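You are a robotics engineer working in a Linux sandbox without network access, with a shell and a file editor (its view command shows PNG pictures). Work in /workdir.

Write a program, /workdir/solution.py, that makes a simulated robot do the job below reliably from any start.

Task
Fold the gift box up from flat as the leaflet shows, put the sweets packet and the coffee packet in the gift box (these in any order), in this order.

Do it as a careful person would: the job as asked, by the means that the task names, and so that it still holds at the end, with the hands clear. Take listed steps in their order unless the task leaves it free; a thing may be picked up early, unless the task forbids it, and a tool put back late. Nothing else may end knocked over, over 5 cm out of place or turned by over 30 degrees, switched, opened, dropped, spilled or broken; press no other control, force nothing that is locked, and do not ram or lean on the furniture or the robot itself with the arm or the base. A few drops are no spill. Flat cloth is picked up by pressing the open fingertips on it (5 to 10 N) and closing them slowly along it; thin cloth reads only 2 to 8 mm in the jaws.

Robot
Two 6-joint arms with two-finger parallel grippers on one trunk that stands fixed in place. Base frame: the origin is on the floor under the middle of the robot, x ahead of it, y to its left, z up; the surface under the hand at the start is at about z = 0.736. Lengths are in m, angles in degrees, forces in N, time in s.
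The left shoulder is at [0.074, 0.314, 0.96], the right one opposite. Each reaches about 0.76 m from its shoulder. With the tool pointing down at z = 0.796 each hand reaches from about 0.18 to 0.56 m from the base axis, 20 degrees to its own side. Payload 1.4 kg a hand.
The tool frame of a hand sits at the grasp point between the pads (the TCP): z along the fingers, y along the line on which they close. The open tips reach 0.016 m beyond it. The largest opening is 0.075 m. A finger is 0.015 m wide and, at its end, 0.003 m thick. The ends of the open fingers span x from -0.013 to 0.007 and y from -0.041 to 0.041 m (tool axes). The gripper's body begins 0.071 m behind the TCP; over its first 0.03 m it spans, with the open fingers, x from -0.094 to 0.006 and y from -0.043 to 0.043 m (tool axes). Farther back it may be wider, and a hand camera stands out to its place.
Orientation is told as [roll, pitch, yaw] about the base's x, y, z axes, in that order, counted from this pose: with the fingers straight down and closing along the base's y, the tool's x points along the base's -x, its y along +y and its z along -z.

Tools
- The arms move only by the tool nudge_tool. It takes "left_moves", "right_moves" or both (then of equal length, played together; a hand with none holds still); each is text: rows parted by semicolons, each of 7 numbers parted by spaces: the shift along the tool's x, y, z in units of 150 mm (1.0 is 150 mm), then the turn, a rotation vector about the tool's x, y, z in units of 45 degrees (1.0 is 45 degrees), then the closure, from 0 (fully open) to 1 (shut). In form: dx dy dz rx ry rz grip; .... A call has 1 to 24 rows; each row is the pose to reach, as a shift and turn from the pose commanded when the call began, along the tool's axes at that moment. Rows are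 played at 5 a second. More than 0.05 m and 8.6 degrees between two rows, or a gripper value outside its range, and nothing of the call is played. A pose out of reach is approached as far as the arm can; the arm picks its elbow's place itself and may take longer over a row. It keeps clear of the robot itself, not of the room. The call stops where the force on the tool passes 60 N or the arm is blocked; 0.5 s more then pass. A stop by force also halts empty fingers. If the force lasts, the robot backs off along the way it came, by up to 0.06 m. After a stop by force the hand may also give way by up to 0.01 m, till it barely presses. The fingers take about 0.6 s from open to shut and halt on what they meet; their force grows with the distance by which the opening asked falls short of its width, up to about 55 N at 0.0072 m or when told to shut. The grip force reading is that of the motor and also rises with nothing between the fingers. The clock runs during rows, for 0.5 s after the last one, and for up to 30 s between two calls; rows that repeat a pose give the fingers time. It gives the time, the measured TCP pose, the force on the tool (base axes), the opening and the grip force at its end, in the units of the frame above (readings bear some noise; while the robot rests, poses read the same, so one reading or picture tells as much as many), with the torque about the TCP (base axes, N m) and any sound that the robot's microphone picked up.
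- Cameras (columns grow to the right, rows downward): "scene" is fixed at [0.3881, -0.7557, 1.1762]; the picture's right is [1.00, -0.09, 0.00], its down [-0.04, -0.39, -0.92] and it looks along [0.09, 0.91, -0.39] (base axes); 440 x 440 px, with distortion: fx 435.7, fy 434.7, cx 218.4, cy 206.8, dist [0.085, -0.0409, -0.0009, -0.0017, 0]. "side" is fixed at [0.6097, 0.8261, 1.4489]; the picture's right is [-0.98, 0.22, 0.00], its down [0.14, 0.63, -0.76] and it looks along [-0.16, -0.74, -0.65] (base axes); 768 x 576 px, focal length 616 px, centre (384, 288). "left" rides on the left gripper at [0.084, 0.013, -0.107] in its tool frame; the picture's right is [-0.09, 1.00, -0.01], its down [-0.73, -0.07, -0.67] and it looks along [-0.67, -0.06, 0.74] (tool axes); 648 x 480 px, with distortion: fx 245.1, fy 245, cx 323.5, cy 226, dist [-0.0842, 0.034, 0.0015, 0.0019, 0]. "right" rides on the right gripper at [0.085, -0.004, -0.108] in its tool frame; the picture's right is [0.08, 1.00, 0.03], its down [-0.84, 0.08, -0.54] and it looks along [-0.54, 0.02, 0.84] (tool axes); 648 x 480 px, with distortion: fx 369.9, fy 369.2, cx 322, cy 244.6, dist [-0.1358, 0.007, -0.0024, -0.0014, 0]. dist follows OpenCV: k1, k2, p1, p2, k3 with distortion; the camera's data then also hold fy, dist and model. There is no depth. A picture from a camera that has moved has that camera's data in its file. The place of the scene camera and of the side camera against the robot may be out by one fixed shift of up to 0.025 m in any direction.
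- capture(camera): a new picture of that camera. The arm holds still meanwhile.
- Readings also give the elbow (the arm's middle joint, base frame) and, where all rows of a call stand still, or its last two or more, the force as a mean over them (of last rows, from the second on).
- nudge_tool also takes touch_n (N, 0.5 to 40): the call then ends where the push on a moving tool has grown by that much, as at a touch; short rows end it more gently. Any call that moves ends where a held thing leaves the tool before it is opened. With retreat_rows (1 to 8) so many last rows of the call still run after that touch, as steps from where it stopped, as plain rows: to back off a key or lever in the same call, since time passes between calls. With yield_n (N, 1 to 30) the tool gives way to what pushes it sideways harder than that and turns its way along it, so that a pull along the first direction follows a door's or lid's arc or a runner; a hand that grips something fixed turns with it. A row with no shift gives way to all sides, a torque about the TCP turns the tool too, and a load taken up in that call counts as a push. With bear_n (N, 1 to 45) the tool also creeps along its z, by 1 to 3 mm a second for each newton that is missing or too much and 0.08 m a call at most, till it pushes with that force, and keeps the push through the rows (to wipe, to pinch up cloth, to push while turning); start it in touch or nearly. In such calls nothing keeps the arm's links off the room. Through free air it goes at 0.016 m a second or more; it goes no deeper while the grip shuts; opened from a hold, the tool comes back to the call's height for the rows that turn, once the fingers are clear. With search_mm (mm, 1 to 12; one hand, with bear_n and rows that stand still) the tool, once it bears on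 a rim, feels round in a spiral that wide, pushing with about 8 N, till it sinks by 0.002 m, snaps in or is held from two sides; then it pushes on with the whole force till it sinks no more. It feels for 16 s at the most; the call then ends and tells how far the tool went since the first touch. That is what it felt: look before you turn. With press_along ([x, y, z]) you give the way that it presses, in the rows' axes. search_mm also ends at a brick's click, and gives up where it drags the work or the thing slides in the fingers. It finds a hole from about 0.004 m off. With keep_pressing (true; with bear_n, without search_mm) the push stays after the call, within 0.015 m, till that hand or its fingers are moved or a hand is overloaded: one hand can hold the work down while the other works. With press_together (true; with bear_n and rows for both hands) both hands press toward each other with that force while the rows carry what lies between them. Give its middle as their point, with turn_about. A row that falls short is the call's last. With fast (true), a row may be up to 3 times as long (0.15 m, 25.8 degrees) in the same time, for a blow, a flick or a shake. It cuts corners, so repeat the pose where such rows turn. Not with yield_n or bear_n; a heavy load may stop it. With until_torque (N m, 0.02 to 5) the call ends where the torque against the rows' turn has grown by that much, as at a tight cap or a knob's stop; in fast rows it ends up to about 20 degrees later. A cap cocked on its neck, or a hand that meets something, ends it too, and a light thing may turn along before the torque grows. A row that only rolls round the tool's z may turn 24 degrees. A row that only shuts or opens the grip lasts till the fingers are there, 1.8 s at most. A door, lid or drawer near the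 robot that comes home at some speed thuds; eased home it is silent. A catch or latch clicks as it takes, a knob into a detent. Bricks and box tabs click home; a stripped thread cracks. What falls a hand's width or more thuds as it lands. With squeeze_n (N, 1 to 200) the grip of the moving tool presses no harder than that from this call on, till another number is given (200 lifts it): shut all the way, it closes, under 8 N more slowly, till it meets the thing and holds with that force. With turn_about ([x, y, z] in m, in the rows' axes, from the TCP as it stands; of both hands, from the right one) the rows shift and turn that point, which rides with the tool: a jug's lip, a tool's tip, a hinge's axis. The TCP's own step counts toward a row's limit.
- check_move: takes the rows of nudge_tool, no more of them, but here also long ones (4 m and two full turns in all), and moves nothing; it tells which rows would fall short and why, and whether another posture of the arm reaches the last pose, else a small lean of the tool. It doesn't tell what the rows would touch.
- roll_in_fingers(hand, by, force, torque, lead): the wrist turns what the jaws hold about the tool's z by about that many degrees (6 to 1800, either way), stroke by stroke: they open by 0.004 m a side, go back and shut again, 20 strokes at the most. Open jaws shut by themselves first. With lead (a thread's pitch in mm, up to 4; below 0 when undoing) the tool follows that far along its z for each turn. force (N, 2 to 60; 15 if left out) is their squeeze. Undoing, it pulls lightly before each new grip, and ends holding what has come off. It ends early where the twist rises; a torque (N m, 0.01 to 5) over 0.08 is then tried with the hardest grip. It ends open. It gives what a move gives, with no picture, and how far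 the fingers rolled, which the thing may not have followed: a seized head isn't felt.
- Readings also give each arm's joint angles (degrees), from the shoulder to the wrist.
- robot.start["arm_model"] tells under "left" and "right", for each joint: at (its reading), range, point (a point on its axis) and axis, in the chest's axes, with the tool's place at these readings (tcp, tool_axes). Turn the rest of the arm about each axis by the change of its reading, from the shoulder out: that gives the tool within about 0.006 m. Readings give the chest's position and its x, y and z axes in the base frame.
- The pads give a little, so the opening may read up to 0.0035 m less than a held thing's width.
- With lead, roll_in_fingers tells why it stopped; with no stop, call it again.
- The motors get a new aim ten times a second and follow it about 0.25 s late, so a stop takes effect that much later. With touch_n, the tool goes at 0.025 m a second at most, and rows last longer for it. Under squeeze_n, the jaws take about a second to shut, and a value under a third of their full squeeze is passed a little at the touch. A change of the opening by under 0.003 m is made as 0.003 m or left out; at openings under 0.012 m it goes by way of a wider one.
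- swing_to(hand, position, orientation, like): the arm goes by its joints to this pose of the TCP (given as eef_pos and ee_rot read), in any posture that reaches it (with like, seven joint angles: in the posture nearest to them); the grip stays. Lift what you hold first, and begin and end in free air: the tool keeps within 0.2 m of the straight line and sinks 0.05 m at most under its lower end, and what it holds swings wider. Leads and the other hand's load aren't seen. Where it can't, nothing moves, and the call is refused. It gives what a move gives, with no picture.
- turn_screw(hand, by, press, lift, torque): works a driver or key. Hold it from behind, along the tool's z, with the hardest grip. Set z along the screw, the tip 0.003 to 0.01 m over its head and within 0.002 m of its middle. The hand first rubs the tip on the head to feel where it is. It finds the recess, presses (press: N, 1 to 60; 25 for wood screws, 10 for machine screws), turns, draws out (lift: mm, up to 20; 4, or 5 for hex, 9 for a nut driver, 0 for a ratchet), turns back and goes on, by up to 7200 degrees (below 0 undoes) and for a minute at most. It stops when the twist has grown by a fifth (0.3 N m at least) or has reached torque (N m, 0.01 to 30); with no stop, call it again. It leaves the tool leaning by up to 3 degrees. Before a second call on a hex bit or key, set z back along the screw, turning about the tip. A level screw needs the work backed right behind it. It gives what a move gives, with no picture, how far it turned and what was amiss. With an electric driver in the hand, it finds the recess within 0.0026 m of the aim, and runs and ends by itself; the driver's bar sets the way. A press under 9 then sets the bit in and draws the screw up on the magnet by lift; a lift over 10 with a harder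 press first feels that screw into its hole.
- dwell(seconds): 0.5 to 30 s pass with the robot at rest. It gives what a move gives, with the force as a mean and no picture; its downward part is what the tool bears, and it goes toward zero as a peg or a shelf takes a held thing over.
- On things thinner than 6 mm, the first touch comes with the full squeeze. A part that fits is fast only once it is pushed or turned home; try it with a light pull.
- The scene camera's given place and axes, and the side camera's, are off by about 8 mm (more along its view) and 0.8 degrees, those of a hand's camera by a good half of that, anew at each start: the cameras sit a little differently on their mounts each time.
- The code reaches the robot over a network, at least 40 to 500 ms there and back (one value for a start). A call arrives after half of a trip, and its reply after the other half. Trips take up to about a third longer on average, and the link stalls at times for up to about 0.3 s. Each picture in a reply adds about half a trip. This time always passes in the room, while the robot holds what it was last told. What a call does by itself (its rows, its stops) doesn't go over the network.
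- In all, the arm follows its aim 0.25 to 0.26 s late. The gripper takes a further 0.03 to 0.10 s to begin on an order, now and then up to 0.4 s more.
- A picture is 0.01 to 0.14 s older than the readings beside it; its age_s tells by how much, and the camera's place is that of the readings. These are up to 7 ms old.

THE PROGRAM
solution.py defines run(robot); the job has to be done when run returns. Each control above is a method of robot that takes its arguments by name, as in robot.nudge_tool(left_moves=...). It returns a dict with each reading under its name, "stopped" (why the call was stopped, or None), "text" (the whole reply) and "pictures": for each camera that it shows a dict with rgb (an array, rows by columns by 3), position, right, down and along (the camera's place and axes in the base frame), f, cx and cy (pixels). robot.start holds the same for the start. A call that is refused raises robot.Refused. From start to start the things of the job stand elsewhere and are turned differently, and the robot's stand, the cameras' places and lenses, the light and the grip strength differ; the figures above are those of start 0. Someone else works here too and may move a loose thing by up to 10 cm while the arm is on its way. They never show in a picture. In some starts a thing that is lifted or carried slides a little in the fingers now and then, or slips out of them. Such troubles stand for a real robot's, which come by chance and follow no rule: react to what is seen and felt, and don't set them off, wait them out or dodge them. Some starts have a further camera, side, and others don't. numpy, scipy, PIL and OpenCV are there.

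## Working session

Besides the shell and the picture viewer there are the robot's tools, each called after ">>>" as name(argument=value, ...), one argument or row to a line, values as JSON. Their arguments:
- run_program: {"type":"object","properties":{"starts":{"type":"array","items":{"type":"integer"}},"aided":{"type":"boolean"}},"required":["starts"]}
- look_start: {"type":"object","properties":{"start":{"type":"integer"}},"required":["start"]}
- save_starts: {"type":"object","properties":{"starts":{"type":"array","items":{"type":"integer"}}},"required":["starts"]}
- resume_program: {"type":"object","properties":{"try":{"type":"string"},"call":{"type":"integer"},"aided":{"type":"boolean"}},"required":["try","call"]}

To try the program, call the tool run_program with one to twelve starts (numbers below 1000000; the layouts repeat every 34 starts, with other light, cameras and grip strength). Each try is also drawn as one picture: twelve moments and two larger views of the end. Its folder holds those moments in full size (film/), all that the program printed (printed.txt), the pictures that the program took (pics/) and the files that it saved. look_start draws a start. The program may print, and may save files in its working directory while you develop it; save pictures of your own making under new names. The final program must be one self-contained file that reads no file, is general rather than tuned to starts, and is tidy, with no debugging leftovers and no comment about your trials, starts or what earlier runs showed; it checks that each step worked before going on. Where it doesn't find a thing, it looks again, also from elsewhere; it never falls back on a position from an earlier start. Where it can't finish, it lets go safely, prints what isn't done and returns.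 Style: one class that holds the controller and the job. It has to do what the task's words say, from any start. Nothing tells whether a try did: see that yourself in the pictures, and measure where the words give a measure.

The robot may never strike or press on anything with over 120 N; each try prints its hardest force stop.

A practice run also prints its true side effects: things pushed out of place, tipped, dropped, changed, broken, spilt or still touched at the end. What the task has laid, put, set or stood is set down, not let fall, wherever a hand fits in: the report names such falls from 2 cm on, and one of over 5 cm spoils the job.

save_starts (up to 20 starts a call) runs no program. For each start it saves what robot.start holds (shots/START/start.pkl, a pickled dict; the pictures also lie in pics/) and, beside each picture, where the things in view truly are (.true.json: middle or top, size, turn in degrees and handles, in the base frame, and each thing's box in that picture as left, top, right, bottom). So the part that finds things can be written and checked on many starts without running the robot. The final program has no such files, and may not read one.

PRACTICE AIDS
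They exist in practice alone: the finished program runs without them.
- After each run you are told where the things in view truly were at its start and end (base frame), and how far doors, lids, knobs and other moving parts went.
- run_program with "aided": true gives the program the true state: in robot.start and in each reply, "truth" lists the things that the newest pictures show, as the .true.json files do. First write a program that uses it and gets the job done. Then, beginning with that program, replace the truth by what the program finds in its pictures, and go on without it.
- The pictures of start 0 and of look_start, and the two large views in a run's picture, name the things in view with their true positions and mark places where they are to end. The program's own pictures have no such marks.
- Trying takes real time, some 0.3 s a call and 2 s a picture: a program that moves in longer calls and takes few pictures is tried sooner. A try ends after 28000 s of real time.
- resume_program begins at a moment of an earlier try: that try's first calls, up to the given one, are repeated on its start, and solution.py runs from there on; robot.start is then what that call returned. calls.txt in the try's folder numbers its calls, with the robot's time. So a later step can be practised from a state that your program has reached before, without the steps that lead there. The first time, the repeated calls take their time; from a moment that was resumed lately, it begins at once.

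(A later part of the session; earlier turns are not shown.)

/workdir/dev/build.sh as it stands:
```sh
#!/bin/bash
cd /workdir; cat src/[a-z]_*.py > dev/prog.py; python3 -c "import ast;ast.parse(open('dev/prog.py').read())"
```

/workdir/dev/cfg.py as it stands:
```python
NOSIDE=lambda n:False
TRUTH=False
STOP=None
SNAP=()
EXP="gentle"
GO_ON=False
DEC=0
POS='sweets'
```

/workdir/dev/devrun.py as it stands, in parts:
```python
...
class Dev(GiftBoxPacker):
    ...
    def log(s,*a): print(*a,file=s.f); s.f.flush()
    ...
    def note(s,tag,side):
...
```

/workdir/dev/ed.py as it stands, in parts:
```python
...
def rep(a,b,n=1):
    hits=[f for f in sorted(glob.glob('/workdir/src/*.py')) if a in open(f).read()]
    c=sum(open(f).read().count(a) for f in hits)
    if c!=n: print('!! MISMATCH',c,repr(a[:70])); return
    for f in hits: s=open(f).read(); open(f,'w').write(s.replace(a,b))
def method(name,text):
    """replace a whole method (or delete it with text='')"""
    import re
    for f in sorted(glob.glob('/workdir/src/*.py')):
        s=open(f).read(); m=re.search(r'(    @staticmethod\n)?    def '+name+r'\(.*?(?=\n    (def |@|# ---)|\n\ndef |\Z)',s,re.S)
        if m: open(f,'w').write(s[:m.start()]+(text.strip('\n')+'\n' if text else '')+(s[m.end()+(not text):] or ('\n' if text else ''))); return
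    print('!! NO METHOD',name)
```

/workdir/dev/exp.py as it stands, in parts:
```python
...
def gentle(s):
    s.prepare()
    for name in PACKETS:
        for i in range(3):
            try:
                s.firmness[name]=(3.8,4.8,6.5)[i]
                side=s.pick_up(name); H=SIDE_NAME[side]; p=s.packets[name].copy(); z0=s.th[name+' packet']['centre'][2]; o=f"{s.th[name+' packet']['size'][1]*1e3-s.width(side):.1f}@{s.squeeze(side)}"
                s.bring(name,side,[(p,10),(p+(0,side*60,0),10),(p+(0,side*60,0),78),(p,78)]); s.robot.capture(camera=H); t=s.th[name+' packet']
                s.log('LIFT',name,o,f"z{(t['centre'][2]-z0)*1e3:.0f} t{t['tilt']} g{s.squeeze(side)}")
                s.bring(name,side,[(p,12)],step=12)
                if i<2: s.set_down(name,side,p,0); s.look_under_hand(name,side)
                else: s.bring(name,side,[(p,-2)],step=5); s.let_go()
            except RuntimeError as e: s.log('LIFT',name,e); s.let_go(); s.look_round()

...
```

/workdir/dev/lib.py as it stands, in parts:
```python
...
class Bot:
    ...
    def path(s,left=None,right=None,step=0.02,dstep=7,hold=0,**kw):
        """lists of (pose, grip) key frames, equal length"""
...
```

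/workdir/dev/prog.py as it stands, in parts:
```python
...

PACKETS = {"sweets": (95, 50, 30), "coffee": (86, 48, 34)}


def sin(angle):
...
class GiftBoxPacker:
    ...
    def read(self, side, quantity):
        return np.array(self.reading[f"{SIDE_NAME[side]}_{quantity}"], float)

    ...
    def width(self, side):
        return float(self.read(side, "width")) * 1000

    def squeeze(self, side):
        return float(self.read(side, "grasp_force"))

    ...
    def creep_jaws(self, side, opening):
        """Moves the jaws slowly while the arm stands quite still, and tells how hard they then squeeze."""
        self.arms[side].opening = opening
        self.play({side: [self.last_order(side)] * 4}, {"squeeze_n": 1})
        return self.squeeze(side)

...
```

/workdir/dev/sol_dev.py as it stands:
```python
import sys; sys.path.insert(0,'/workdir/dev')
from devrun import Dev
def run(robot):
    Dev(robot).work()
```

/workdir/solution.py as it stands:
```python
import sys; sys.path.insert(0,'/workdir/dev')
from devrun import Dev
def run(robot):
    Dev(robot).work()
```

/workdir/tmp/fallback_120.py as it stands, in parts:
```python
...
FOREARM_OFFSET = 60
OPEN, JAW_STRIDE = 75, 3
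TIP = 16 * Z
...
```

>>> run_program(
  starts=[97,90,99],
  aided=true,
)

```text
start 97: the program ran to its end; ended at 843 s after 535 calls; force stops 0; side effects: gift sweets broken; gift coffee broken; picture: runs/122_start97/film.png
truly, at the start (base frame, m): gift box middle [0.439, -0.029, 0.739], turned -73.0 degrees; sweets packet middle [0.351, 0.266, 0.753], turned 11.0 degrees; gift box inside top [0.443, -0.028, 0.74], turned -73.0 degrees; coffee packet middle [0.348, -0.41, 0.755], turned -43.0 degrees; gift box right front ear middle [0.389, -0.186, 0.739], turned to 0.0 degrees (shut 90.0, open 0.0); gift box right outer wall middle [0.48, -0.16, 0.739], turned to 0.0 degrees (shut 90.0, open 0.0); gift box front wall middle [0.348, -0.058, 0.739], turned to 0.0 degrees (shut 90.0, open 0.0); gift box right wall top middle [0.49, -0.191, 0.739], turned to 0.0 degrees (shut 90.0, open 0.0); gift box right inner wall middle [0.499, -0.222, 0.739], turned to 0.0 degrees (shut 90.0, open 0.0); gift box left front ear middle [0.309, 0.071, 0.739], turned to 0.0 degrees (shut 90.0, open 0.0); gift box left wall top middle [0.388, 0.133, 0.739], turned to 0.0 degrees (shut 90.0, open 0.0); gift box left outer wall middle [0.398, 0.102, 0.739], turned to 0.0 degrees (shut 90.0, open 0.0); gift box left inner wall middle [0.379, 0.163, 0.739], turned to 0.0 degrees (shut 90.0, open 0.0); gift box right back ear middle [0.569, -0.129, 0.739], turned to 0.0 degrees (shut 90.0, open 0.0); gift box back wall middle [0.53, -0.001, 0.739], turned to 0.0 degrees (shut 90.0, open 0.0); gift box left back ear middle [0.489, 0.128, 0.739], turned to 0.0 degrees (shut 90.0, open 0.0)
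truly, at the end (base frame, m): gift box middle [0.439, -0.029, 0.739], turned -73.0 degrees; sweets packet middle [0.408, 0.306, 0.753], turned 7.0 degrees; gift box inside top [0.443, -0.028, 0.74], turned -73.0 degrees; coffee packet middle [0.347, -0.406, 0.755], turned -46.0 degrees; gift box right inner wall middle [0.499, -0.222, 0.739], turned to 0.0 degrees (shut 90.0, open 0.0); gift box left inner wall middle [0.379, 0.163, 0.739], turned to 0.0 degrees (shut 90.0, open 0.0); gift box right wall top middle [0.49, -0.191, 0.739], turned to 0.0 degrees (shut 90.0, open 0.0); gift box left wall top middle [0.388, 0.133, 0.739], turned to 0.0 degrees (shut 90.0, open 0.0); gift box right front ear middle [0.389, -0.186, 0.739], turned to 0.0 degrees (shut 90.0, open 0.0); gift box left back ear middle [0.489, 0.128, 0.739], turned to 0.0 degrees (shut 90.0, open 0.0); gift box right outer wall middle [0.48, -0.16, 0.739], turned to 0.0 degrees (shut 90.0, open 0.0); gift box left outer wall middle [0.398, 0.102, 0.739], turned to 0.0 degrees (shut 90.0, open 0.0); gift box right back ear middle [0.569, -0.129, 0.739], turned to 0.0 degrees (shut 90.0, open 0.0); gift box left front ear middle [0.309, 0.071, 0.739], turned to 0.0 degrees (shut 90.0, open 0.0); leaflet middle [0.679, -0.265, 0.87], turned -109.0 degrees; gift box front wall middle [0.348, -0.058, 0.739], turned to 0.0 degrees (shut 90.0, open 0.0)
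truly, parts that move: gift box right front ear turns from 90 (shut) to 0 (open) degrees: 0 at the start, 0 to 0 on the way, 0 at the end; gift box right outer wall turns from 90 (shut) to 0 (open) degrees: 0 at the start, 0 to 0 on the way, 0 at the end; gift box front wall turns from 90 (shut) to 0 (open) degrees: 0 at the start, 0 to 0 on the way, 0 at the end; gift box right wall top turns from 90 (shut) to 0 (open) degrees: 0 at the start, 0 to 0 on the way, 0 at the end; gift box right inner wall turns from 90 (shut) to 0 (open) degrees: 0 at the start, 0 to 0 on the way, 0 at the end; gift box left front ear turns from 90 (shut) to 0 (open) degrees: 0 at the start, 0 to 0 on the way, 0 at the end; gift box left wall top turns from 90 (shut) to 0 (open) degrees: 0 at the start, 0 to 0 on the way, 0 at the end; gift box left outer wall turns from 90 (shut) to 0 (open) degrees: 0 at the start, 0 to 0 on the way, 0 at the end

start 90: the program ran to its end; ended at 772 s after 541 calls; force stops 0; side effects: gift coffee broken; picture: runs/122_start90/film.png
truly, at the start (base frame, m): gift box middle [0.367, -0.139, 0.747], turned -86.0 degrees; sweets packet middle [0.348, 0.305, 0.76], turned -14.0 degrees; gift box inside top [0.371, -0.139, 0.748], turned -86.0 degrees; coffee packet middle [0.245, -0.373, 0.762], turned -18.0 degrees; gift box left front ear middle [0.263, -0.011, 0.747], turned to 0.0 degrees (shut 90.0, open 0.0); gift box left inner wall middle [0.353, 0.062, 0.747], turned to 0.0 degrees (shut 90.0, open 0.0); gift box left wall top middle [0.355, 0.031, 0.747], turned to 0.0 degrees (shut 90.0, open 0.0); gift box left outer wall middle [0.357, -0.002, 0.747], turned to 0.0 degrees (shut 90.0, open 0.0); gift box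 right front ear middle [0.282, -0.28, 0.747], turned to 0.0 degrees (shut 90.0, open 0.0); gift box left back ear middle [0.452, 0.002, 0.747], turned to 0.0 degrees (shut 90.0, open 0.0); gift box front wall middle [0.271, -0.145, 0.747], turned to 0.0 degrees (shut 90.0, open 0.0); gift box right outer wall middle [0.376, -0.276, 0.747], turned to 0.0 degrees (shut 90.0, open 0.0); gift box right wall top middle [0.378, -0.308, 0.747], turned to 0.0 degrees (shut 90.0, open 0.0); gift box right inner wall middle [0.38, -0.34, 0.747], turned to 0.0 degrees (shut 90.0, open 0.0); gift box right back ear middle [0.47, -0.267, 0.747], turned to 0.0 degrees (shut 90.0, open 0.0); gift box back wall middle [0.462, -0.132, 0.747], turned to 0.0 degrees (shut 90.0, open 0.0)
truly, at the end (base frame, m): gift box middle [0.367, -0.139, 0.747], turned -86.0 degrees; sweets packet middle [0.343, 0.314, 0.76], turned -13.0 degrees; gift box inside top [0.371, -0.139, 0.748], turned -86.0 degrees; coffee packet middle [0.248, -0.378, 0.762], turned -18.0 degrees; gift box right front ear middle [0.282, -0.28, 0.747], turned to 0.0 degrees (shut 90.0, open 0.0); gift box right inner wall middle [0.38, -0.34, 0.747], turned to 0.0 degrees (shut 90.0, open 0.0); gift box right wall top middle [0.378, -0.308, 0.747], turned to 0.0 degrees (shut 90.0, open 0.0); gift box right outer wall middle [0.376, -0.276, 0.747], turned to 0.0 degrees (shut 90.0, open 0.0); gift box front wall middle [0.271, -0.145, 0.747], turned to 0.0 degrees (shut 90.0, open 0.0); gift box right back ear middle [0.47, -0.267, 0.747], turned to 0.0 degrees (shut 90.0, open 0.0); gift box left inner wall middle [0.353, 0.062, 0.747], turned to 0.0 degrees (shut 90.0, open 0.0); gift box back wall middle [0.462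, -0.132, 0.747], turned to 0.0 degrees (shut 90.0, open 0.0); gift box left wall top middle [0.355, 0.031, 0.747], turned to 0.0 degrees (shut 90.0, open 0.0); gift box left front ear middle [0.263, -0.011, 0.747], turned to 0.0 degrees (shut 90.0, open 0.0); gift box left outer wall middle [0.357, -0.002, 0.747], turned to 0.0 degrees (shut 90.0, open 0.0); gift box left back ear middle [0.452, 0.002, 0.747], turned to 0.0 degrees (shut 90.0, open 0.0)
truly, parts that move: gift box left front ear turns from 90 (shut) to 0 (open) degrees: 0 at the start, 0 to 0 on the way, 0 at the end; gift box left inner wall turns from 90 (shut) to 0 (open) degrees: 0 at the start, 0 to 0 on the way, 0 at the end; gift box left wall top turns from 90 (shut) to 0 (open) degrees: 0 at the start, 0 to 0 on the way, 0 at the end; gift box left outer wall turns from 90 (shut) to 0 (open) degrees: 0 at the start, 0 to 0 on the way, 0 at the end; gift box right front ear turns from 90 (shut) to 0 (open) degrees: 0 at the start, 0 to 0 on the way, 0 at the end; gift box left back ear turns from 90 (shut) to 0 (open) degrees: 0 at the start, 0 to 0 on the way, 0 at the end; gift box front wall turns from 90 (shut) to 0 (open) degrees: 0 at the start, 0 to 0 on the way, 0 at the end; gift box right outer wall turns from 90 (shut) to 0 (open) degrees: 0 at the start, 0 to 0 on the way, 0 at the end

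start 99: the program ran to its end; ended at 1233 s after 880 calls; force stops 0; side effects: gift coffee broken; picture: runs/122_start99/film.png
truly, at the start (base frame, m): gift box middle [0.435, -0.21, 0.751], turned -27.0 degrees; sweets packet middle [0.596, 0.13, 0.765], turned 97.0 degrees; gift box inside top [0.437, -0.206, 0.753], turned -27.0 degrees; coffee packet middle [0.409, -0.509, 0.768], turned -1.0 degrees; gift box left front ear middle [0.272, -0.233, 0.751], turned to 0.0 degrees (shut 90.0, open 0.0); gift box front wall middle [0.392, -0.295, 0.751], turned to 0.0 degrees (shut 90.0, open 0.0); gift box right front ear middle [0.513, -0.354, 0.751], turned to 0.0 degrees (shut 90.0, open 0.0); gift box left outer wall middle [0.312, -0.148, 0.751], turned to 0.0 degrees (shut 90.0, open 0.0)
truly, at the end (base frame, m): gift box middle [0.435, -0.21, 0.751], turned -27.0 degrees; sweets packet middle [0.464, 0.171, 0.765], turned 97.0 degrees; gift box inside top [0.437, -0.206, 0.753], turned -27.0 degrees; coffee packet middle [0.411, -0.514, 0.768], turned -1.0 degrees; gift box right front ear middle [0.513, -0.354, 0.751], turned to 0.0 degrees (shut 90.0, open 0.0); gift box front wall middle [0.392, -0.295, 0.751], turned to 0.0 degrees (shut 90.0, open 0.0); gift box right outer wall middle [0.558, -0.271, 0.751], turned to 0.0 degrees (shut 90.0, open 0.0); gift box right wall top middle [0.587, -0.286, 0.751], turned to 0.0 degrees (shut 90.0, open 0.0); gift box right inner wall middle [0.615, -0.3, 0.751], turned to 0.0 degrees (shut 90.0, open 0.0); gift box left front ear middle [0.272, -0.233, 0.751], turned to 0.0 degrees (shut 90.0, open 0.0); gift box right back ear middle [0.598, -0.186, 0.751], turned to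 0.0 degrees (shut 90.0, open 0.0); gift box left outer wall middle [0.312, -0.148, 0.751], turned to 0.0 degrees (shut 90.0, open 0.0); gift box back wall middle [0.478, -0.124, 0.751], turned to 0.0 degrees (shut 90.0, open 0.0); gift box left wall top middle [0.283, -0.133, 0.751], turned to 0.0 degrees (shut 90.0, open 0.0); gift box left inner wall middle [0.255, -0.119, 0.751], turned to 0.0 degrees (shut 90.0, open 0.0)
truly, parts that move: gift box left front ear turns from 90 (shut) to 0 (open) degrees: 0 at the start, 0 to 0 on the way, 0 at the end; gift box front wall turns from 90 (shut) to 0 (open) degrees: 0 at the start, 0 to 0 on the way, 0 at the end; gift box right front ear turns from 90 (shut) to 0 (open) degrees: 0 at the start, 0 to 0 on the way, 0 at the end; gift box left outer wall turns from 90 (shut) to 0 (open) degrees: 0 at the start, 0 to 0 on the way, 0 at the end; gift box left back ear turns from 90 (shut) to 0 (open) degrees: 0 at the start, 0 to 0 on the way, 0 at the end; gift box left wall top turns from 90 (shut) to 0 (open) degrees: 0 at the start, 0 to 0 on the way, 0 at the end; gift box back wall turns from 90 (shut) to 0 (open) degrees: 0 at the start, 0 to 0 on the way, 0 at the end; gift box right outer wall turns from 90 (shut) to 0 (open) degrees: 0 at the start, 0 to 0 on the way, 0 at the end
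```

```bash
cd /workdir && for s in 97 90 99; do echo == $s; grep -n "LIFT\|STRIDES\|!!\|gripped" runs/122_start$s/log.txt | cut -c1-220; done; cat tmp/st.py; cat dev/devrun.py | head -150
```

```text
== 97
13:STRIDES 44 52.7 50.2@1.8 55.2 52.3 49.8@2.9 54.8 51.9 W [0.046, 0.051]
14:  1[gripped] 128s m[0,0,0] W[0,0] |l [87,326,10] lag[-4,0,-1] F[0,-1,2] w50 g4.2
16:LIFT sweets 1.4@4.2 z78 t1 g4.2
23:STRIDES 41 53.3 50.4@0.9 55.4 52.5 50.0@2.6 54.8 51.9 W [0.046, 0.051]
24:  7[gripped] 222s m[0,0,0] W[0,0] |l [85,324,11] lag[-5,2,-2] F[1,0,3] w49 g6.8
26:LIFT sweets 2.1@6.8 z77 t1 g5.9
33:   !! heard: crack
34:STRIDES 76 48.7 45.8 43.0@1.0 48.1 44.1 48.1 44.9 W [0.046, 0.051]
35:  13[gripped] 375s m[0,0,0] W[0,0] |l [79,325,9] lag[-3,2,0] F[-1,1,4] w42 g2.9
37:LIFT sweets 8.6@2.9 z79 t1 g2.5
42:STRIDES 49 48.5 46.0@1.2 50.8 47.9 45.6@3.6 50.4 47.5 W [0.046, 0.051]
43:  18[gripped] 488s m[0,0,0] W[0,0] |r [-201,-345,8] lag[-1,1,1] F[0,-1,2] w45 g4.2
45:LIFT coffee 0.6@4.2 z78 t1 g4.3
52:STRIDES 53 45.6@1.7 49.6 45.8@1.6 49.8 45.8@0.9 49.8 46.8 W [0.046, 0.051]
53:  24[gripped] 607s m[0,0,0] W[0,0] |r [-202,-348,9] lag[-2,5,0] F[-1,0,2] w44 g2.4
55:LIFT coffee 1.9@2.4 z78 t1 g2.6
62:   !! heard: crack
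63:   !! stopped in row 2 (right hand): the held thing left the tool; the commanded pose is now the measured one
64:LIFT coffee the coffee packet is not in the jaws
== 90
12:STRIDES 61 51.0 48.0 45.5@3.6 50.5 46.5 50.5 47.5 W [0.049, 0.046]
13:  1[gripped] 130s m[0,0,0] W[0,0] |l [11,442,10] lag[-3,2,-1] F[0,1,4] w46 g4.5
15:LIFT sweets 0.5@4.5 z76 t1 g5.0
22:STRIDES 83 51.2 48.3 45.7@3.9 49.8 46.0@1.7 50.0 47.0 W [0.049, 0.046]
23:  7[gripped] 281s m[0,0,0] W[0,0] |l [15,446,11] lag[-5,1,-2] F[0,1,3] w45 g8.6
25:LIFT sweets 1.3@8.6 z76 t1 g9.0
32:STRIDES 51 45.5@4.1 49.5 45.7@1.9 49.8 46.0@0.6 50.0 47.0 W [0.049, 0.046]
33:  13[gripped] 381s m[0,0,0] W[0,0] |l [11,452,10] lag[-5,-2,-1] F[0,1,3] w44 g9.3
35:LIFT sweets 1.5@9.3 z77 t1 g9.6
40:STRIDES 52 50.0 47.8@3.8 51.7 48.8 48.3@2.1 52.2 49.3 W [0.049, 0.046]
41:  18[gripped] 495s m[0,0,0] W[0,0] |r [-140,-231,8] lag[-2,2,1] F[1,0,3] w48 g7.0
43:LIFT coffee 1.5@7.0 z75 t1 g6.3
50:   !! heard: crack
51:STRIDES 80 47.5 43.5 47.5 44.5 41.8@1.0 46.7 43.7 W [0.049, 0.046]
52:  24[gripped] 643s m[0,0,0] W[0,0] |r [-139,-233,8] lag[-2,1,1] F[-1,0,5] w41 g5.8
54:LIFT coffee 8.2@5.8 z72 t2 g2.0
61:STRIDES 61 46.7 43.7 40.8@5.1 44.7 41.3@2.0 45.2 42.3 W [0.049, 0.046]
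62:  30[gripped] 760s m[0,0,0] W[0,0] |r [-138,-232,7] lag[-2,1,2] F[0,-1,3] w40 g8.5
64:LIFT coffee 8.5@8.5 z77 t1 g7.5
== 99
15:STRIDES 106 54.7 50.8 54.7 51.8 49.3@3.3 54.4 51.1 W [0.05, 0.05]
16:  2[gripped] 221s m[0,0,0] W[0,0] |l [354,151,7] lag[0,-2,2] F[0,1,2] w49 g4.2
18:LIFT sweets 1.0@4.2 z77 t0 g4.2
25:LIFT sweets the sweets packet is not in the jaws
31:LIFT sweets the sweets packet is not in the jaws
37:STRIDES 455 50.0 54.0 50.0@0.8 54.0 50.0 54.0 51.1 W [0.05, 0.05]
38:  10[gripped] 928s m[0,0,0] W[0,0] |r [-286,-117,10] lag[-1,2,-1] F[-2,1,2] w49 g4.2
40:LIFT coffee 1.0@4.2 z70 t1 g4.1
47:STRIDES 52 51.1 48.2@3.1 53.3 50.4 48.2@4.0 52.2 49.3@0.6 W [0.05, 0.05]
48:  16[gripped] 1034s m[0,0,0] W[0,0] |r [-284,-120,11] lag[-4,2,-2] F[-2,0,2] w46 g3.3
50:LIFT coffee 3.6@3.3 z71 t1 g3.4
57:   !! heard: crack
58:STRIDES 110 41.0 45.0 41.0 45.0 41.0 45.0 42.1 W [0.05, 0.05]
59:  22[gripped] 1222s m[0,0,0] W[0,0] |r [-288,-122,10] lag[-3,5,-1] F[0,0,3] w40 g3.2
61:LIFT coffee 10.4@3.2 z73 t1 g3.6
import pickle,sys
sys.path.insert(0,'/workdir/dev')
f=open(f'runs/{sys.argv[1]}/states.pkl','rb'); best=[]
while 1:
    try: d=pickle.load(f)
    except EOFError: break
    if len(d.get('strides',[]))>len(best): best=d['strides']
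import itertools
print(*[k+(f'x{n}' if (n:=len(list(g)))>1 else '') for k,g in itertools.groupby(best)])
"""logging / resuming subclass"""
import sys,os,pickle,copy,time,glob,importlib,traceback,builtins
sys.path.insert(0,'/workdir/dev')
import prog
from prog import *
import cfg
I=lambda v:str(np.round(v).astype(int).tolist()).replace(' ','')
ORDER=[('wall',-1),('wall',1)]+[c for s in SIDES for c in(('ear',-1,s),('ear',1,s),('outer',s),('top',s),('inner',s))]
def fmt(a):
    g=lambda i,j:','.join('-' if a.get(c) is None else f'{a[c]:.{cfg.DEC if c[0] in ("outer","top","inner") and a[c]>30 else 0}f}' for c in ORDER[i:j]).replace('-0','0')
    return f"W[{g(0,2)}] L[{g(2,4)}|{g(4,7)}] R[{g(7,9)}|{g(9,12)}]".replace('|0,0,0','').replace(' L[0,0]','').replace(' R[0,0]','')
class Spy:
    def __init__(s,robot,dev): s._r=robot; s._d=dev; s.start=robot.start; s.Refused=robot.Refused
    def __getattr__(s,n):
        def f(**k):
            r=getattr(s._r,n)(**k); s._d.heard(r); return r
        return f
class Dev(GiftBoxPacker):
    def __init__(s,robot):
        s.f=open('log.txt','a'); s.th={}; s.names={}; s.fresh=set(); s.stage=0; s.nlook=0; s.t0=time.time(); s.states=[]
        prog.print=lambda *a:s.log('PRINT',*a)
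        if robot.start['time']>0.05:
            S=pickle.load(open('/workdir/tmp/state.pkl','rb')); s.carried=None; s.slips=dict.fromkeys(SIDES,0); s.__dict__.update(S); s.robot=Spy(robot,s); s.views=[]; s.log('resumed',S['reading']['time'],robot.start['time'])
        else:
            super().__init__(Spy(robot,s))
        n=int(os.getcwd().rsplit('start',1)[1]) if 'start' in os.getcwd() else 0
        if cfg.NOSIDE(n): s.fixed_cameras=['scene']
        s.log('cams',s.fixed_cameras); s.heard(robot.start)
    def log(s,*a): print(*a,file=s.f); s.f.flush()
    def heard(s,r):
        if 'truth' in r:
            s.fresh={t['name'] for t in r['truth']}; s.th.update({t['name']:t for t in r['truth']})
        for l in r['text'].split('\n'):
            if not l.startswith(('left_','right_','chest','time','left joints','right joints','taken','stops so far')): s.log('   !!',l[:200])
    def true_place(s):
        t=s.th['gift box']; y0=s.place()[2]; y=t['yaw']-90; a,c='gift box left outer wall','gift box right outer wall'
        if a in s.fresh and c in s.fresh:
            d=np.array(s.th[a]['pivot'])-s.th[c]['pivot']; y=np.degrees(np.arctan2(d[1],d[0]))-90
        return np.array([t['centre'][0]*1e3,t['centre'][1]*1e3,(y-y0+90)%180-90+y0])
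    def true_angles(s):
        B=inverse(s.on_table(s.true_place())); o={}
        for n,t in s.th.items():
            if 'now' not in t: continue
            if n in s.fresh:
                x,y=(int(v) for v in np.sign(carry(B,np.array(t['pivot'])*1e3)[:2]))
                s.names[n]=('ear',x,y) if 'ear' in n else ('outer',y) if 'outer' in n else ('top',y) if 'top' in n else ('inner',y) if 'inner' in n else ('wall',x)
            if n in s.names: o[s.names[n]]=t['now']
        return o
    def note(s,tag,side):
        if tag=='stride':
            s.strides=getattr(s,'strides',[])+[f"{s.width(side):.1f}"+(f"@{s.squeeze(side):.1f}" if s.squeeze(side)>0.5 else '')]; return
        if tag=='gripped': s.log('STRIDES',len(s.strides),*s.strides[-7:],'W',[t['size'][1] for n,t in sorted(s.th.items()) if 'packet' in n]); s.strides=[]
        if tag in('tilt','pre'):
            force,torque=(s.read(side,n)@s.read_pose(side)[:3,:3] for n in('force','wrist_torque'))
            wall=np.sign(carry(inverse(s.on_table(s.place()))@s.tool(side),TIP)[0])
            tag+=f" c{side*wall*(1000*torque-np.cross(TIP,force))[0]/min(force[2],-10):.0f}"
        s.keep(tag,False); o=f"  {len(s.states)-1}[{tag}] {s.reading['time']:.0f}s "; B=s.on_table(s.place())
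        if 'gift box' in s.th: o+=f"m{I(s.true_place()+s.err-s.place())}"+(f" tilt{s.th['gift box']['tilt']}" if s.th['gift box']['tilt'] else '')+' '+fmt(s.true_angles())
        s.log(o+f" |{SIDE_NAME[side][0]} {I(carry(inverse(B)@s.tool(side),s.arms[side].point))} lag{I(s.lag(side))} F{I(s.read(side,'force'))} w{s.width(side):.0f} g{s.read(side,'grasp_force'):.1f}")
        if tag in cfg.SNAP: s.robot.capture(camera=s.fixed_cameras[-1])
    def view(s,name,picture):
        v=super().view(name,picture); v.pic={**picture,'rgb':cv2.imencode('.png',picture['rgb'])[1]}
        v.arm=copy.deepcopy(s.arms.get(name)); return v
    def snapshot(s):
        d={k:v for k,v in vars(s).items() if k not in('robot','f','views','states','t0')}; d['reading']={k:v for k,v in s.reading.items() if k!='pictures'}; return copy.deepcopy(d)
    def record(s,kind,views,args,snap):
        s.nlook+=1; pickle.dump(dict(kind=kind,snap=snap,args=args,pics=[(v.name,v.pic,v.arm) for v in views]),open(f'look{s.nlook:03d}.pkl','wb'))
    def locate_box(s,*a,**k):
        s.record('box',s.views,(a,k),s.snapshot()); q=super().locate_box(*a,**k); o=f"look{s.nlook} {s.reading['time']:.0f}s q{q:.2f} {I(s.place())} {fmt({c:s.angle(*c) for c in ORDER})}"
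        if 'gift box' in s.th:
            s.err=s.place()-s.true_place(); T=s.true_angles(); o+=f" err{I(s.err)} z{s.table()-s.th['gift box']['foot_top_z'][0]*1e3:.0f}"
            if max([abs(s.angle(*c)-v) for c,v in T.items()]+[0])>4: o+=' TRUE '+fmt(T)
            if cfg.TRUTH:
                for c,v in T.items(): s.state[SLOT[c]]=v
                q=1
        s.log(o); return q
    def perr(s,name):
        t=s.th.get(name+' packet')
        if not t: return ''
        d=s.packets[name]-[t['centre'][0]*1e3,t['centre'][1]*1e3,t['yaw']]; d[2]=(d[2]+90)%180-90; return f'err{I(d)}'+(f" tilt{t['tilt']}" if t['tilt'] else '')
    def locate_packet(s,name,views,*a):
        s.record('packet',views,(name,a),s.snapshot()); o=super().locate_packet(name,views,*a); s.scores=getattr(s,'scores',[])[-1:]+[round(o[1]/len(views),2)]; return o
    def find_packet(s,name): super().find_packet(name); s.log(f'find{s.nlook}',name,I(s.packets[name]),s.scores,s.perr(name))
    def look_under_hand(s,name,side):
        o=super().look_under_hand(name,side); s.log(f'under{s.nlook}',name,I(s.packets[name]),s.scores[-1],s.perr(name)); return o
    def note_table_edge(s): super().note_table_edge(); s.log('edge',round(s.table_edge),'offsets',*[s.offsets(h).round(1) for h in SIDES],*[I(s.state[SLOT['mount',h]][:3]) for h in SIDES])
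    def keep(s,goal,say=True):
        f=open('states.pkl','ab'); pickle.dump(s.snapshot(),f); f.close(); s.states.append(goal)
        if say: s.log(f'== {len(s.states)-1} {goal}')
    def achieve(s,goal,done,action,*a):
        def act():
            s.keep(goal)
            if s.states.count(goal)>(16 if 'rais' in goal else 4): raise KeyError('dev limit')
            action()
        return super().achieve(goal,done,act,*a)
    def work(s):
        names=['prepare','make_room','raise_walls','fold_ears','fold_ends','pack_packets']
        try:
            if cfg.EXP:
                import exp; getattr(exp,cfg.EXP)(s)
                if not cfg.GO_ON: return
            while s.stage<len(names):
                getattr(s,names[s.stage])(); s.stage+=1
                if names[s.stage-1]==cfg.STOP: s.keep('end'); break
            s.log('DONE')
        except RuntimeError as e: s.log('GAVE UP',e); s.let_go()
        except KeyError as e: s.log('GAVE UP',e)
        except Exception: s.log(traceback.format_exc()[-900:])
        s.log(f"time {s.reading['time']:.0f} real {time.time()-s.t0:.0f} cpu {time.process_time():.0f}")
```

```bash
cd /workdir && python3 tmp/st.py 122_start99 | fold -w 200 | head -24; grep ASK runs/118_start97/log.txt | cut -c1-220
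```

```text
72.0 69.1 65.2 60.8 56.9 60.8 56.9 60.8 56.9 60.8 56.9 60.8 56.9 60.8 56.9 60.8 56.9 60.8 56.9 60.8 58.0 56.9 60.8 56.9 60.8 58.0 56.9 60.8 56.9 60.8 56.9 60.8 56.9 60.8 58.0 56.9 60.8 56.9 60.8 58.0 
56.9 60.8 56.9 60.8 56.9 60.8 56.9 60.8 56.9 60.8 56.9 60.8 56.9 60.8 56.9 60.8 58.0 56.9 60.8 58.0 56.9 60.8 56.9 60.8 58.0 57.6x2 54.7 59.8 56.9 55.8 59.8 56.9 55.8 59.8 56.9 55.8 59.8 55.8 59.8 55.
8 59.8 56.9 55.8 59.8 55.8 59.8 56.9x2 53.6 58.7 54.7 58.7 54.7 58.7 54.7 58.7 54.7 58.7 54.7 58.7 54.7 58.7 55.8x3 53.6 58.7 54.7 58.7 54.7 58.7 54.7 58.7 54.7 58.7 54.7 58.7 54.7 58.7 54.7 58.7 54.7
 58.7 54.7 58.7 54.7 58.7 54.7 58.7 54.7 58.7 54.7 58.7 54.7 58.7 55.8 54.7 58.7 55.8 54.7 58.7 54.7 58.7 55.8 54.7 58.7 54.7 58.7 54.7 58.7 55.8 54.7 58.7 54.7 58.7 54.7 58.7 54.7 58.7 55.8 54.7 58.7
 54.7 58.7 54.7 58.7 54.7 58.7 54.7 58.7 54.7 58.7 54.7 58.7 54.7 58.7 54.7 58.7 55.8 52.6 55.8x2 52.6 57.6 53.6 57.6 54.7 51.8 56.9 52.9 56.9 52.9 56.9 54.0 52.9 56.9 52.9 56.9 52.9 70.9 67.0 63.0 60
.1 56.2 60.8 58.0 56.9 60.8 58.0 55.1 60.1 56.2 60.1 56.2 60.1 56.9 54.0 59.0 55.1 59.0 56.2 55.1 59.0 56.2 55.1 59.0 56.2 55.8@2.0 52.9 58.0 55.1x2 51.8 56.9 53.6 52.9 56.9 52.9 56.9 52.9 56.9 54.0 5
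2.9 56.9 54.0 54.0@1.5 54.0x2 51.1 56.2 51.8 56.2 52.9 52.6x146
ASK move (-3, -1.1) 3.2/0.8 4.0/0.8 4.0/0.8 2.9/1.1
ASK move (-2.6, -1.1) 4.0/0.8 4.0/0.8 4.0/0.8 4.0/0.8
ASK move (-2.2, -1.6) 4.0/4.0 4.0/4.0 4.0/2.9 4.0/4.0
ASK move (-3, -1.6) 4.0/1.0 4.0/1.1 4.0/1.0 4.0/1.1
ASK {'left_moves': '-0.12791 0.03519 -0.01157 -0.04556 -0.05914 -0.06835 0.13333; -0.12791 0.03519 -0.01157 -0.04556 -0.05914 -0.06835 0.13333; -0.12791 0.03519 -0.01157 -0.04556 -0.05914 -0.06835 0.13333', 'squeeze_n': 
ASK raw3 (-3, -1.1) 2.9/3.2 3.9/3.0 2.9/2.9 3.0/2.9
ASK raw3 (-2.6, -1.1) 2.9/3.2 4.0/2.9 2.9/3.2 2.9/1.9
ASK raw3 (-2.2, -1.6) 2.9/3.2 2.9/3.2 2.9/3.2 4.0/1.0
ASK raw3 (-3, -1.6) 2.9/1.1 2.9/1.1 2.9/1.1 2.9/3.2
ASK {'left_moves': '0 0 0 0 0 0 0.12533;0 0 0 0 0 0 0.12533;0 0 0 0 0 0 0.12533', 'squeeze_n': 1}
ASK raw1 (-3, -1.1) 2.9/3.2 2.9/3.2 4.0/3.1 4.0/2.9
ASK raw1 (-2.6, -1.1) 2.9/3.0 2.9/1.1 2.9/0.0 2.9/3.0
ASK raw1 (-2.2, -1.6) 4.0/2.9 2.9/3.0 4.0/2.9 2.9/1.9
ASK raw1 (-3, -1.6) 2.9/1.1 2.9/1.1 2.9/3.0 4.0/4.0
ASK {'left_moves': '0 0 0 0 0 0 0.14267', 'squeeze_n': 1}
```

```bash
cd /workdir && ls runs/122_start90 | head -30; sed -n 395,400p runs/122_start90/calls.txt | cut -c1-300; python3 tmp/st.py 121_start142 | fold -w 200 | head; grep -h "LIFT" runs/11[0-9]_*/log.txt | head -0; for r in 116 117 119; do for d in runs/${r}_*; do echo $d; grep "LIFT\|STRIDES\|crack" $d/log.txt | cut -c1-150; done; done
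```

```text
calls.txt
film
film.png
log.txt
look001.pkl
look002.pkl
look003.pkl
look004.pkl
look005.pkl
look006.pkl
look007.pkl
look008.pkl
look009.pkl
look010.pkl
look011.pkl
look012.pkl
look013.pkl
look014.pkl
look015.pkl
look016.pkl
look017.pkl
look018.pkl
look019.pkl
pics
printed.txt
solution.py
states.pkl
395 557.6 s nudge_tool
396 559.1 s nudge_tool
397 560.4 s nudge_tool
398 561.8 s nudge_tool
399 563.1 s nudge_tool
400 565.0 s nudge_tool

runs/116_start22
runs/117_start63
LIFT sweets the sweets packet is not in the jaws
LIFT sweets the sweets packet is not in the jaws
LIFT sweets the sweets packet is not in the jaws
LIFT coffee the coffee packet is not in the jaws
LIFT coffee the coffee packet is not in the jaws
LIFT coffee the coffee packet is not in the jaws
runs/117_start90
LIFT sweets the sweets packet is not in the jaws
LIFT sweets the sweets packet is not in the jaws
LIFT sweets the sweets packet is not in the jaws
LIFT coffee the coffee packet is not in the jaws
LIFT coffee the coffee packet is not in the jaws
LIFT coffee the coffee packet is not in the jaws
runs/117_start97
LIFT sweets the sweets packet is not in the jaws
LIFT sweets the sweets packet is not in the jaws
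LIFT sweets the sweets packet is not in the jaws
LIFT coffee the coffee packet is not in the jaws
LIFT coffee the coffee packet is not in the jaws
LIFT coffee the coffee packet is not in the jaws
runs/117_start99
LIFT sweets the sweets packet is not in the jaws
LIFT sweets the sweets packet is not in the jaws
LIFT sweets the sweets packet is not in the jaws
LIFT coffee the coffee packet is not in the jaws
LIFT coffee the coffee packet is not in the jaws
LIFT coffee the coffee packet is not in the jaws
runs/119_start97
STRIDES 46 50.4@1.9 55.2 51.2 55.2 52.3 52.5 49.8@3.1 W [0.046, 0.051]
LIFT sweets 1.2@3.1 z79 t1 g2.7
STRIDES 38 51.4 55.4 52.5 50.0@2.8 55.0 52.1 49.8@3.8 W [0.046, 0.051]
LIFT sweets 1.2@3.8 z77 t1 g3.8
STRIDES 43 52.7 50.2@1.4 55.0 51.0 55.0 52.1 49.8@3.6 W [0.046, 0.051]
LIFT sweets 1.2@3.6 z78 t1 g3.8
STRIDES 55 46.6 51.9 48.7 46.0@2.6 50.8 47.9 45.6@3.2 W [0.046, 0.051]
LIFT coffee 0.4@3.2 z78 t0 g3.8
STRIDES 63 48.7 46.0@1.5 50.8 46.8 50.8 47.9 45.6@3.1 W [0.046, 0.051]
LIFT coffee 0.4@3.1 z78 t1 g2.6
STRIDES 59 47.3 51.2 48.3 45.8@1.9 50.6 47.7 45.4@4.1 W [0.046, 0.051]
LIFT coffee 0.6@4.1 z78 t1 g3.8grep: runs/116_start22/log.txt: No such file or directory
```

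```bash
cd /workdir && grep -n "def close_gently" -A24 tmp/fallback_120.py; grep -n "has slipped out" -B3 tmp/fallback_120.py | head -8; cat dev/ed.py; grep -n "JAW_STIFFNESS\|firmness" src/*.py
```

```text
1063:    def close_gently(self, name, side):
1064-        """Shuts the jaws on a packet just enough to hold it.
1065-
1066-        Even a small order moves them by a whole stride, which can crush a light carton. So they
1067-        feel their way: they open again after each such stride, and end a millimetre narrower each time.
1068-        """
1069-        narrowest, touches = 1.12 * PACKETS[name][1], 0
1070-        for _ in range(150):
1071-            gap = self.width(side) - narrowest
1072-            change = round(2 * JAW_STRIDE - 1 - gap) if gap < 1.5 else -1.1 if gap < 3.5 else -JAW_STRIDE
1073-            opening = self.width(side) + change
1074-            touches += all(self.creep_jaws(side, opening) > 2 for _ in range(2))
1075-            if self.squeeze(side) > 3 or touches > 1:
1076-                return
1077-            narrowest = min(narrowest, self.width(side))
1078-            if narrowest < 0.8 * PACKETS[name][1]:
1079-                break
1080-        raise RuntimeError(f"the {name} packet is not in the jaws")
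1081-
1082-    def pick_up(self, name):
1083-        """Takes hold of a packet, and tells with which hand."""
1084-        for _ in range(6):
1085-            side = LEFT if self.packets[name][1] > 0 else RIGHT
1086-            grasp = self.grasp(side, self.packets[name])
1087-            self.stand_aside(-side)
1111-                          for place, height in stops), **options)
1112-        self.packets[name] = np.array(stops[-1][0], float)
1113-        if self.squeeze(side) < 0.8:
1114:            raise RuntimeError(f"the {name} packet has slipped out")
--
1224-                  hold=14, squeeze_n=60)
1225-        if not 1 < self.width(side) < 8:
1226-            self.slips[side] += 1
import glob
def rep(a,b,n=1):
    hits=[f for f in sorted(glob.glob('/workdir/src/*.py')) if a in open(f).read()]
    c=sum(open(f).read().count(a) for f in hits)
    if c!=n: print('!! MISMATCH',c,repr(a[:70])); return
    for f in hits: s=open(f).read(); open(f,'w').write(s.replace(a,b))
def method(name,text):
    """replace a whole method (or delete it with text='')"""
    import re
    for f in sorted(glob.glob('/workdir/src/*.py')):
        s=open(f).read(); m=re.search(r'(    @staticmethod\n)?    def '+name+r'\(.*?(?=\n    (def |@|# ---)|\n\ndef |\Z)',s,re.S)
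        if m: open(f,'w').write(s[:m.start()]+(text.strip('\n')+'\n' if text else '')+(s[m.end()+(not text):] or ('\n' if text else ''))); return
    print('!! NO METHOD',name)
src/a_base.py:29:OPEN, JAW_STRIDE, JAW_STIFFNESS = 75, 3, 7.6
src/b_arms.py:20:        self.firmness = dict.fromkeys(PACKETS, 3.8)
src/d_setup.py:227:                if self.squeeze(side) > self.firmness[name] or self.width(side) < touch - 1.2:
src/d_setup.py:230:            narrowest = min(narrowest, self.width(side) - self.squeeze(side) / JAW_STIFFNESS)
src/d_setup.py:270:            self.firmness[name] = min(self.firmness[name] + 1, 6.5)
```

```bash
cd /workdir && cat > tmp/e.py <<'EOF'
import sys; sys.path.insert(0,'/workdir/dev')
from ed import *
method('close_gently','''
    def close_gently(self, name, side):
        """Shuts the jaws on a packet until they hold it firmly enough, or it begins to give.

        Even a small order moves them by a whole stride, which can crush a light carton. So they
        feel their way: they open again after each such stride, and end a millimetre narrower each time.
        """
        narrowest, reopening, stride, touch = 1.12 * PACKETS[name][1], 2 * JAW_STRIDE - 1, JAW_STRIDE, 0
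        for _ in range(300):
            before = self.width(side)
            if before < narrowest + 1.5 or abs(stride) < 0.2:
                change = max(JAW_STRIDE, round(narrowest + reopening - before))
            else:
                change = -np.clip(before - narrowest - 0.9, 1.1, JAW_STRIDE)
            if all(self.creep_jaws(side, before + change) > 2 for _ in range(2)):
                touch = max(touch, self.width(side))
                if self.squeeze(side) > self.firmness[name] or self.width(side) < touch - 1.2:
                    return
            self.note("stride", side)
            narrowest, stride = min(narrowest, self.width(side)), before - self.width(side)
            if change < -1.9:
                reopening = JAW_STRIDE if stride > JAW_STRIDE + 0.5 else 2 * JAW_STRIDE - 1
            if narrowest < 0.8 * min(PACKETS[name]):
                break
        raise RuntimeError(f"the {name} packet is not in the jaws")
''')
rep("OPEN, JAW_STRIDE, JAW_STIFFNESS = 75, 3, 7.6","OPEN, JAW_STRIDE = 75, 3")
rep("dict.fromkeys(PACKETS, 3.8)","dict.fromkeys(PACKETS, LIGHT_GRIP)")
rep("min(self.firmness[name] + 1, 6.5)","FIRMER_GRIP")
rep('''"coffee": (86, 48, 34)}
''','''"coffee": (86, 48, 34)}
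LIGHT_GRIP, FIRMER_GRIP = 2.9, 3.8
''')
EOF
python3 tmp/e.py
```

```text
(no output)
```

```bash
cd /workdir && cat > tmp/e.py <<'EOF'
import sys; sys.path.insert(0,'/workdir/dev')
from ed import *
rep("before + change) > 2 for _","before + change) > (1 if touch else 2) for _")
EOF
python3 tmp/e.py; sed -i 's/s.firmness\[name\]=(3.8,4.8,6.5)\[i\]/s.firmness[name]=(2.9,3.8,3.8)[i]/' dev/exp.py
python3 - <<'EOF'
s=open('/workdir/dev/devrun.py').read()
s=s.replace("if tag=='gripped': s.log('STRIDES'","if tag=='gripped': s.log('ALL',*s.strides); s.log('STRIDES'")
open('/workdir/dev/devrun.py','w').write(s)
EOF
dev/build.sh; cp dev/sol_dev.py solution.py
```

```text
(no output)
```

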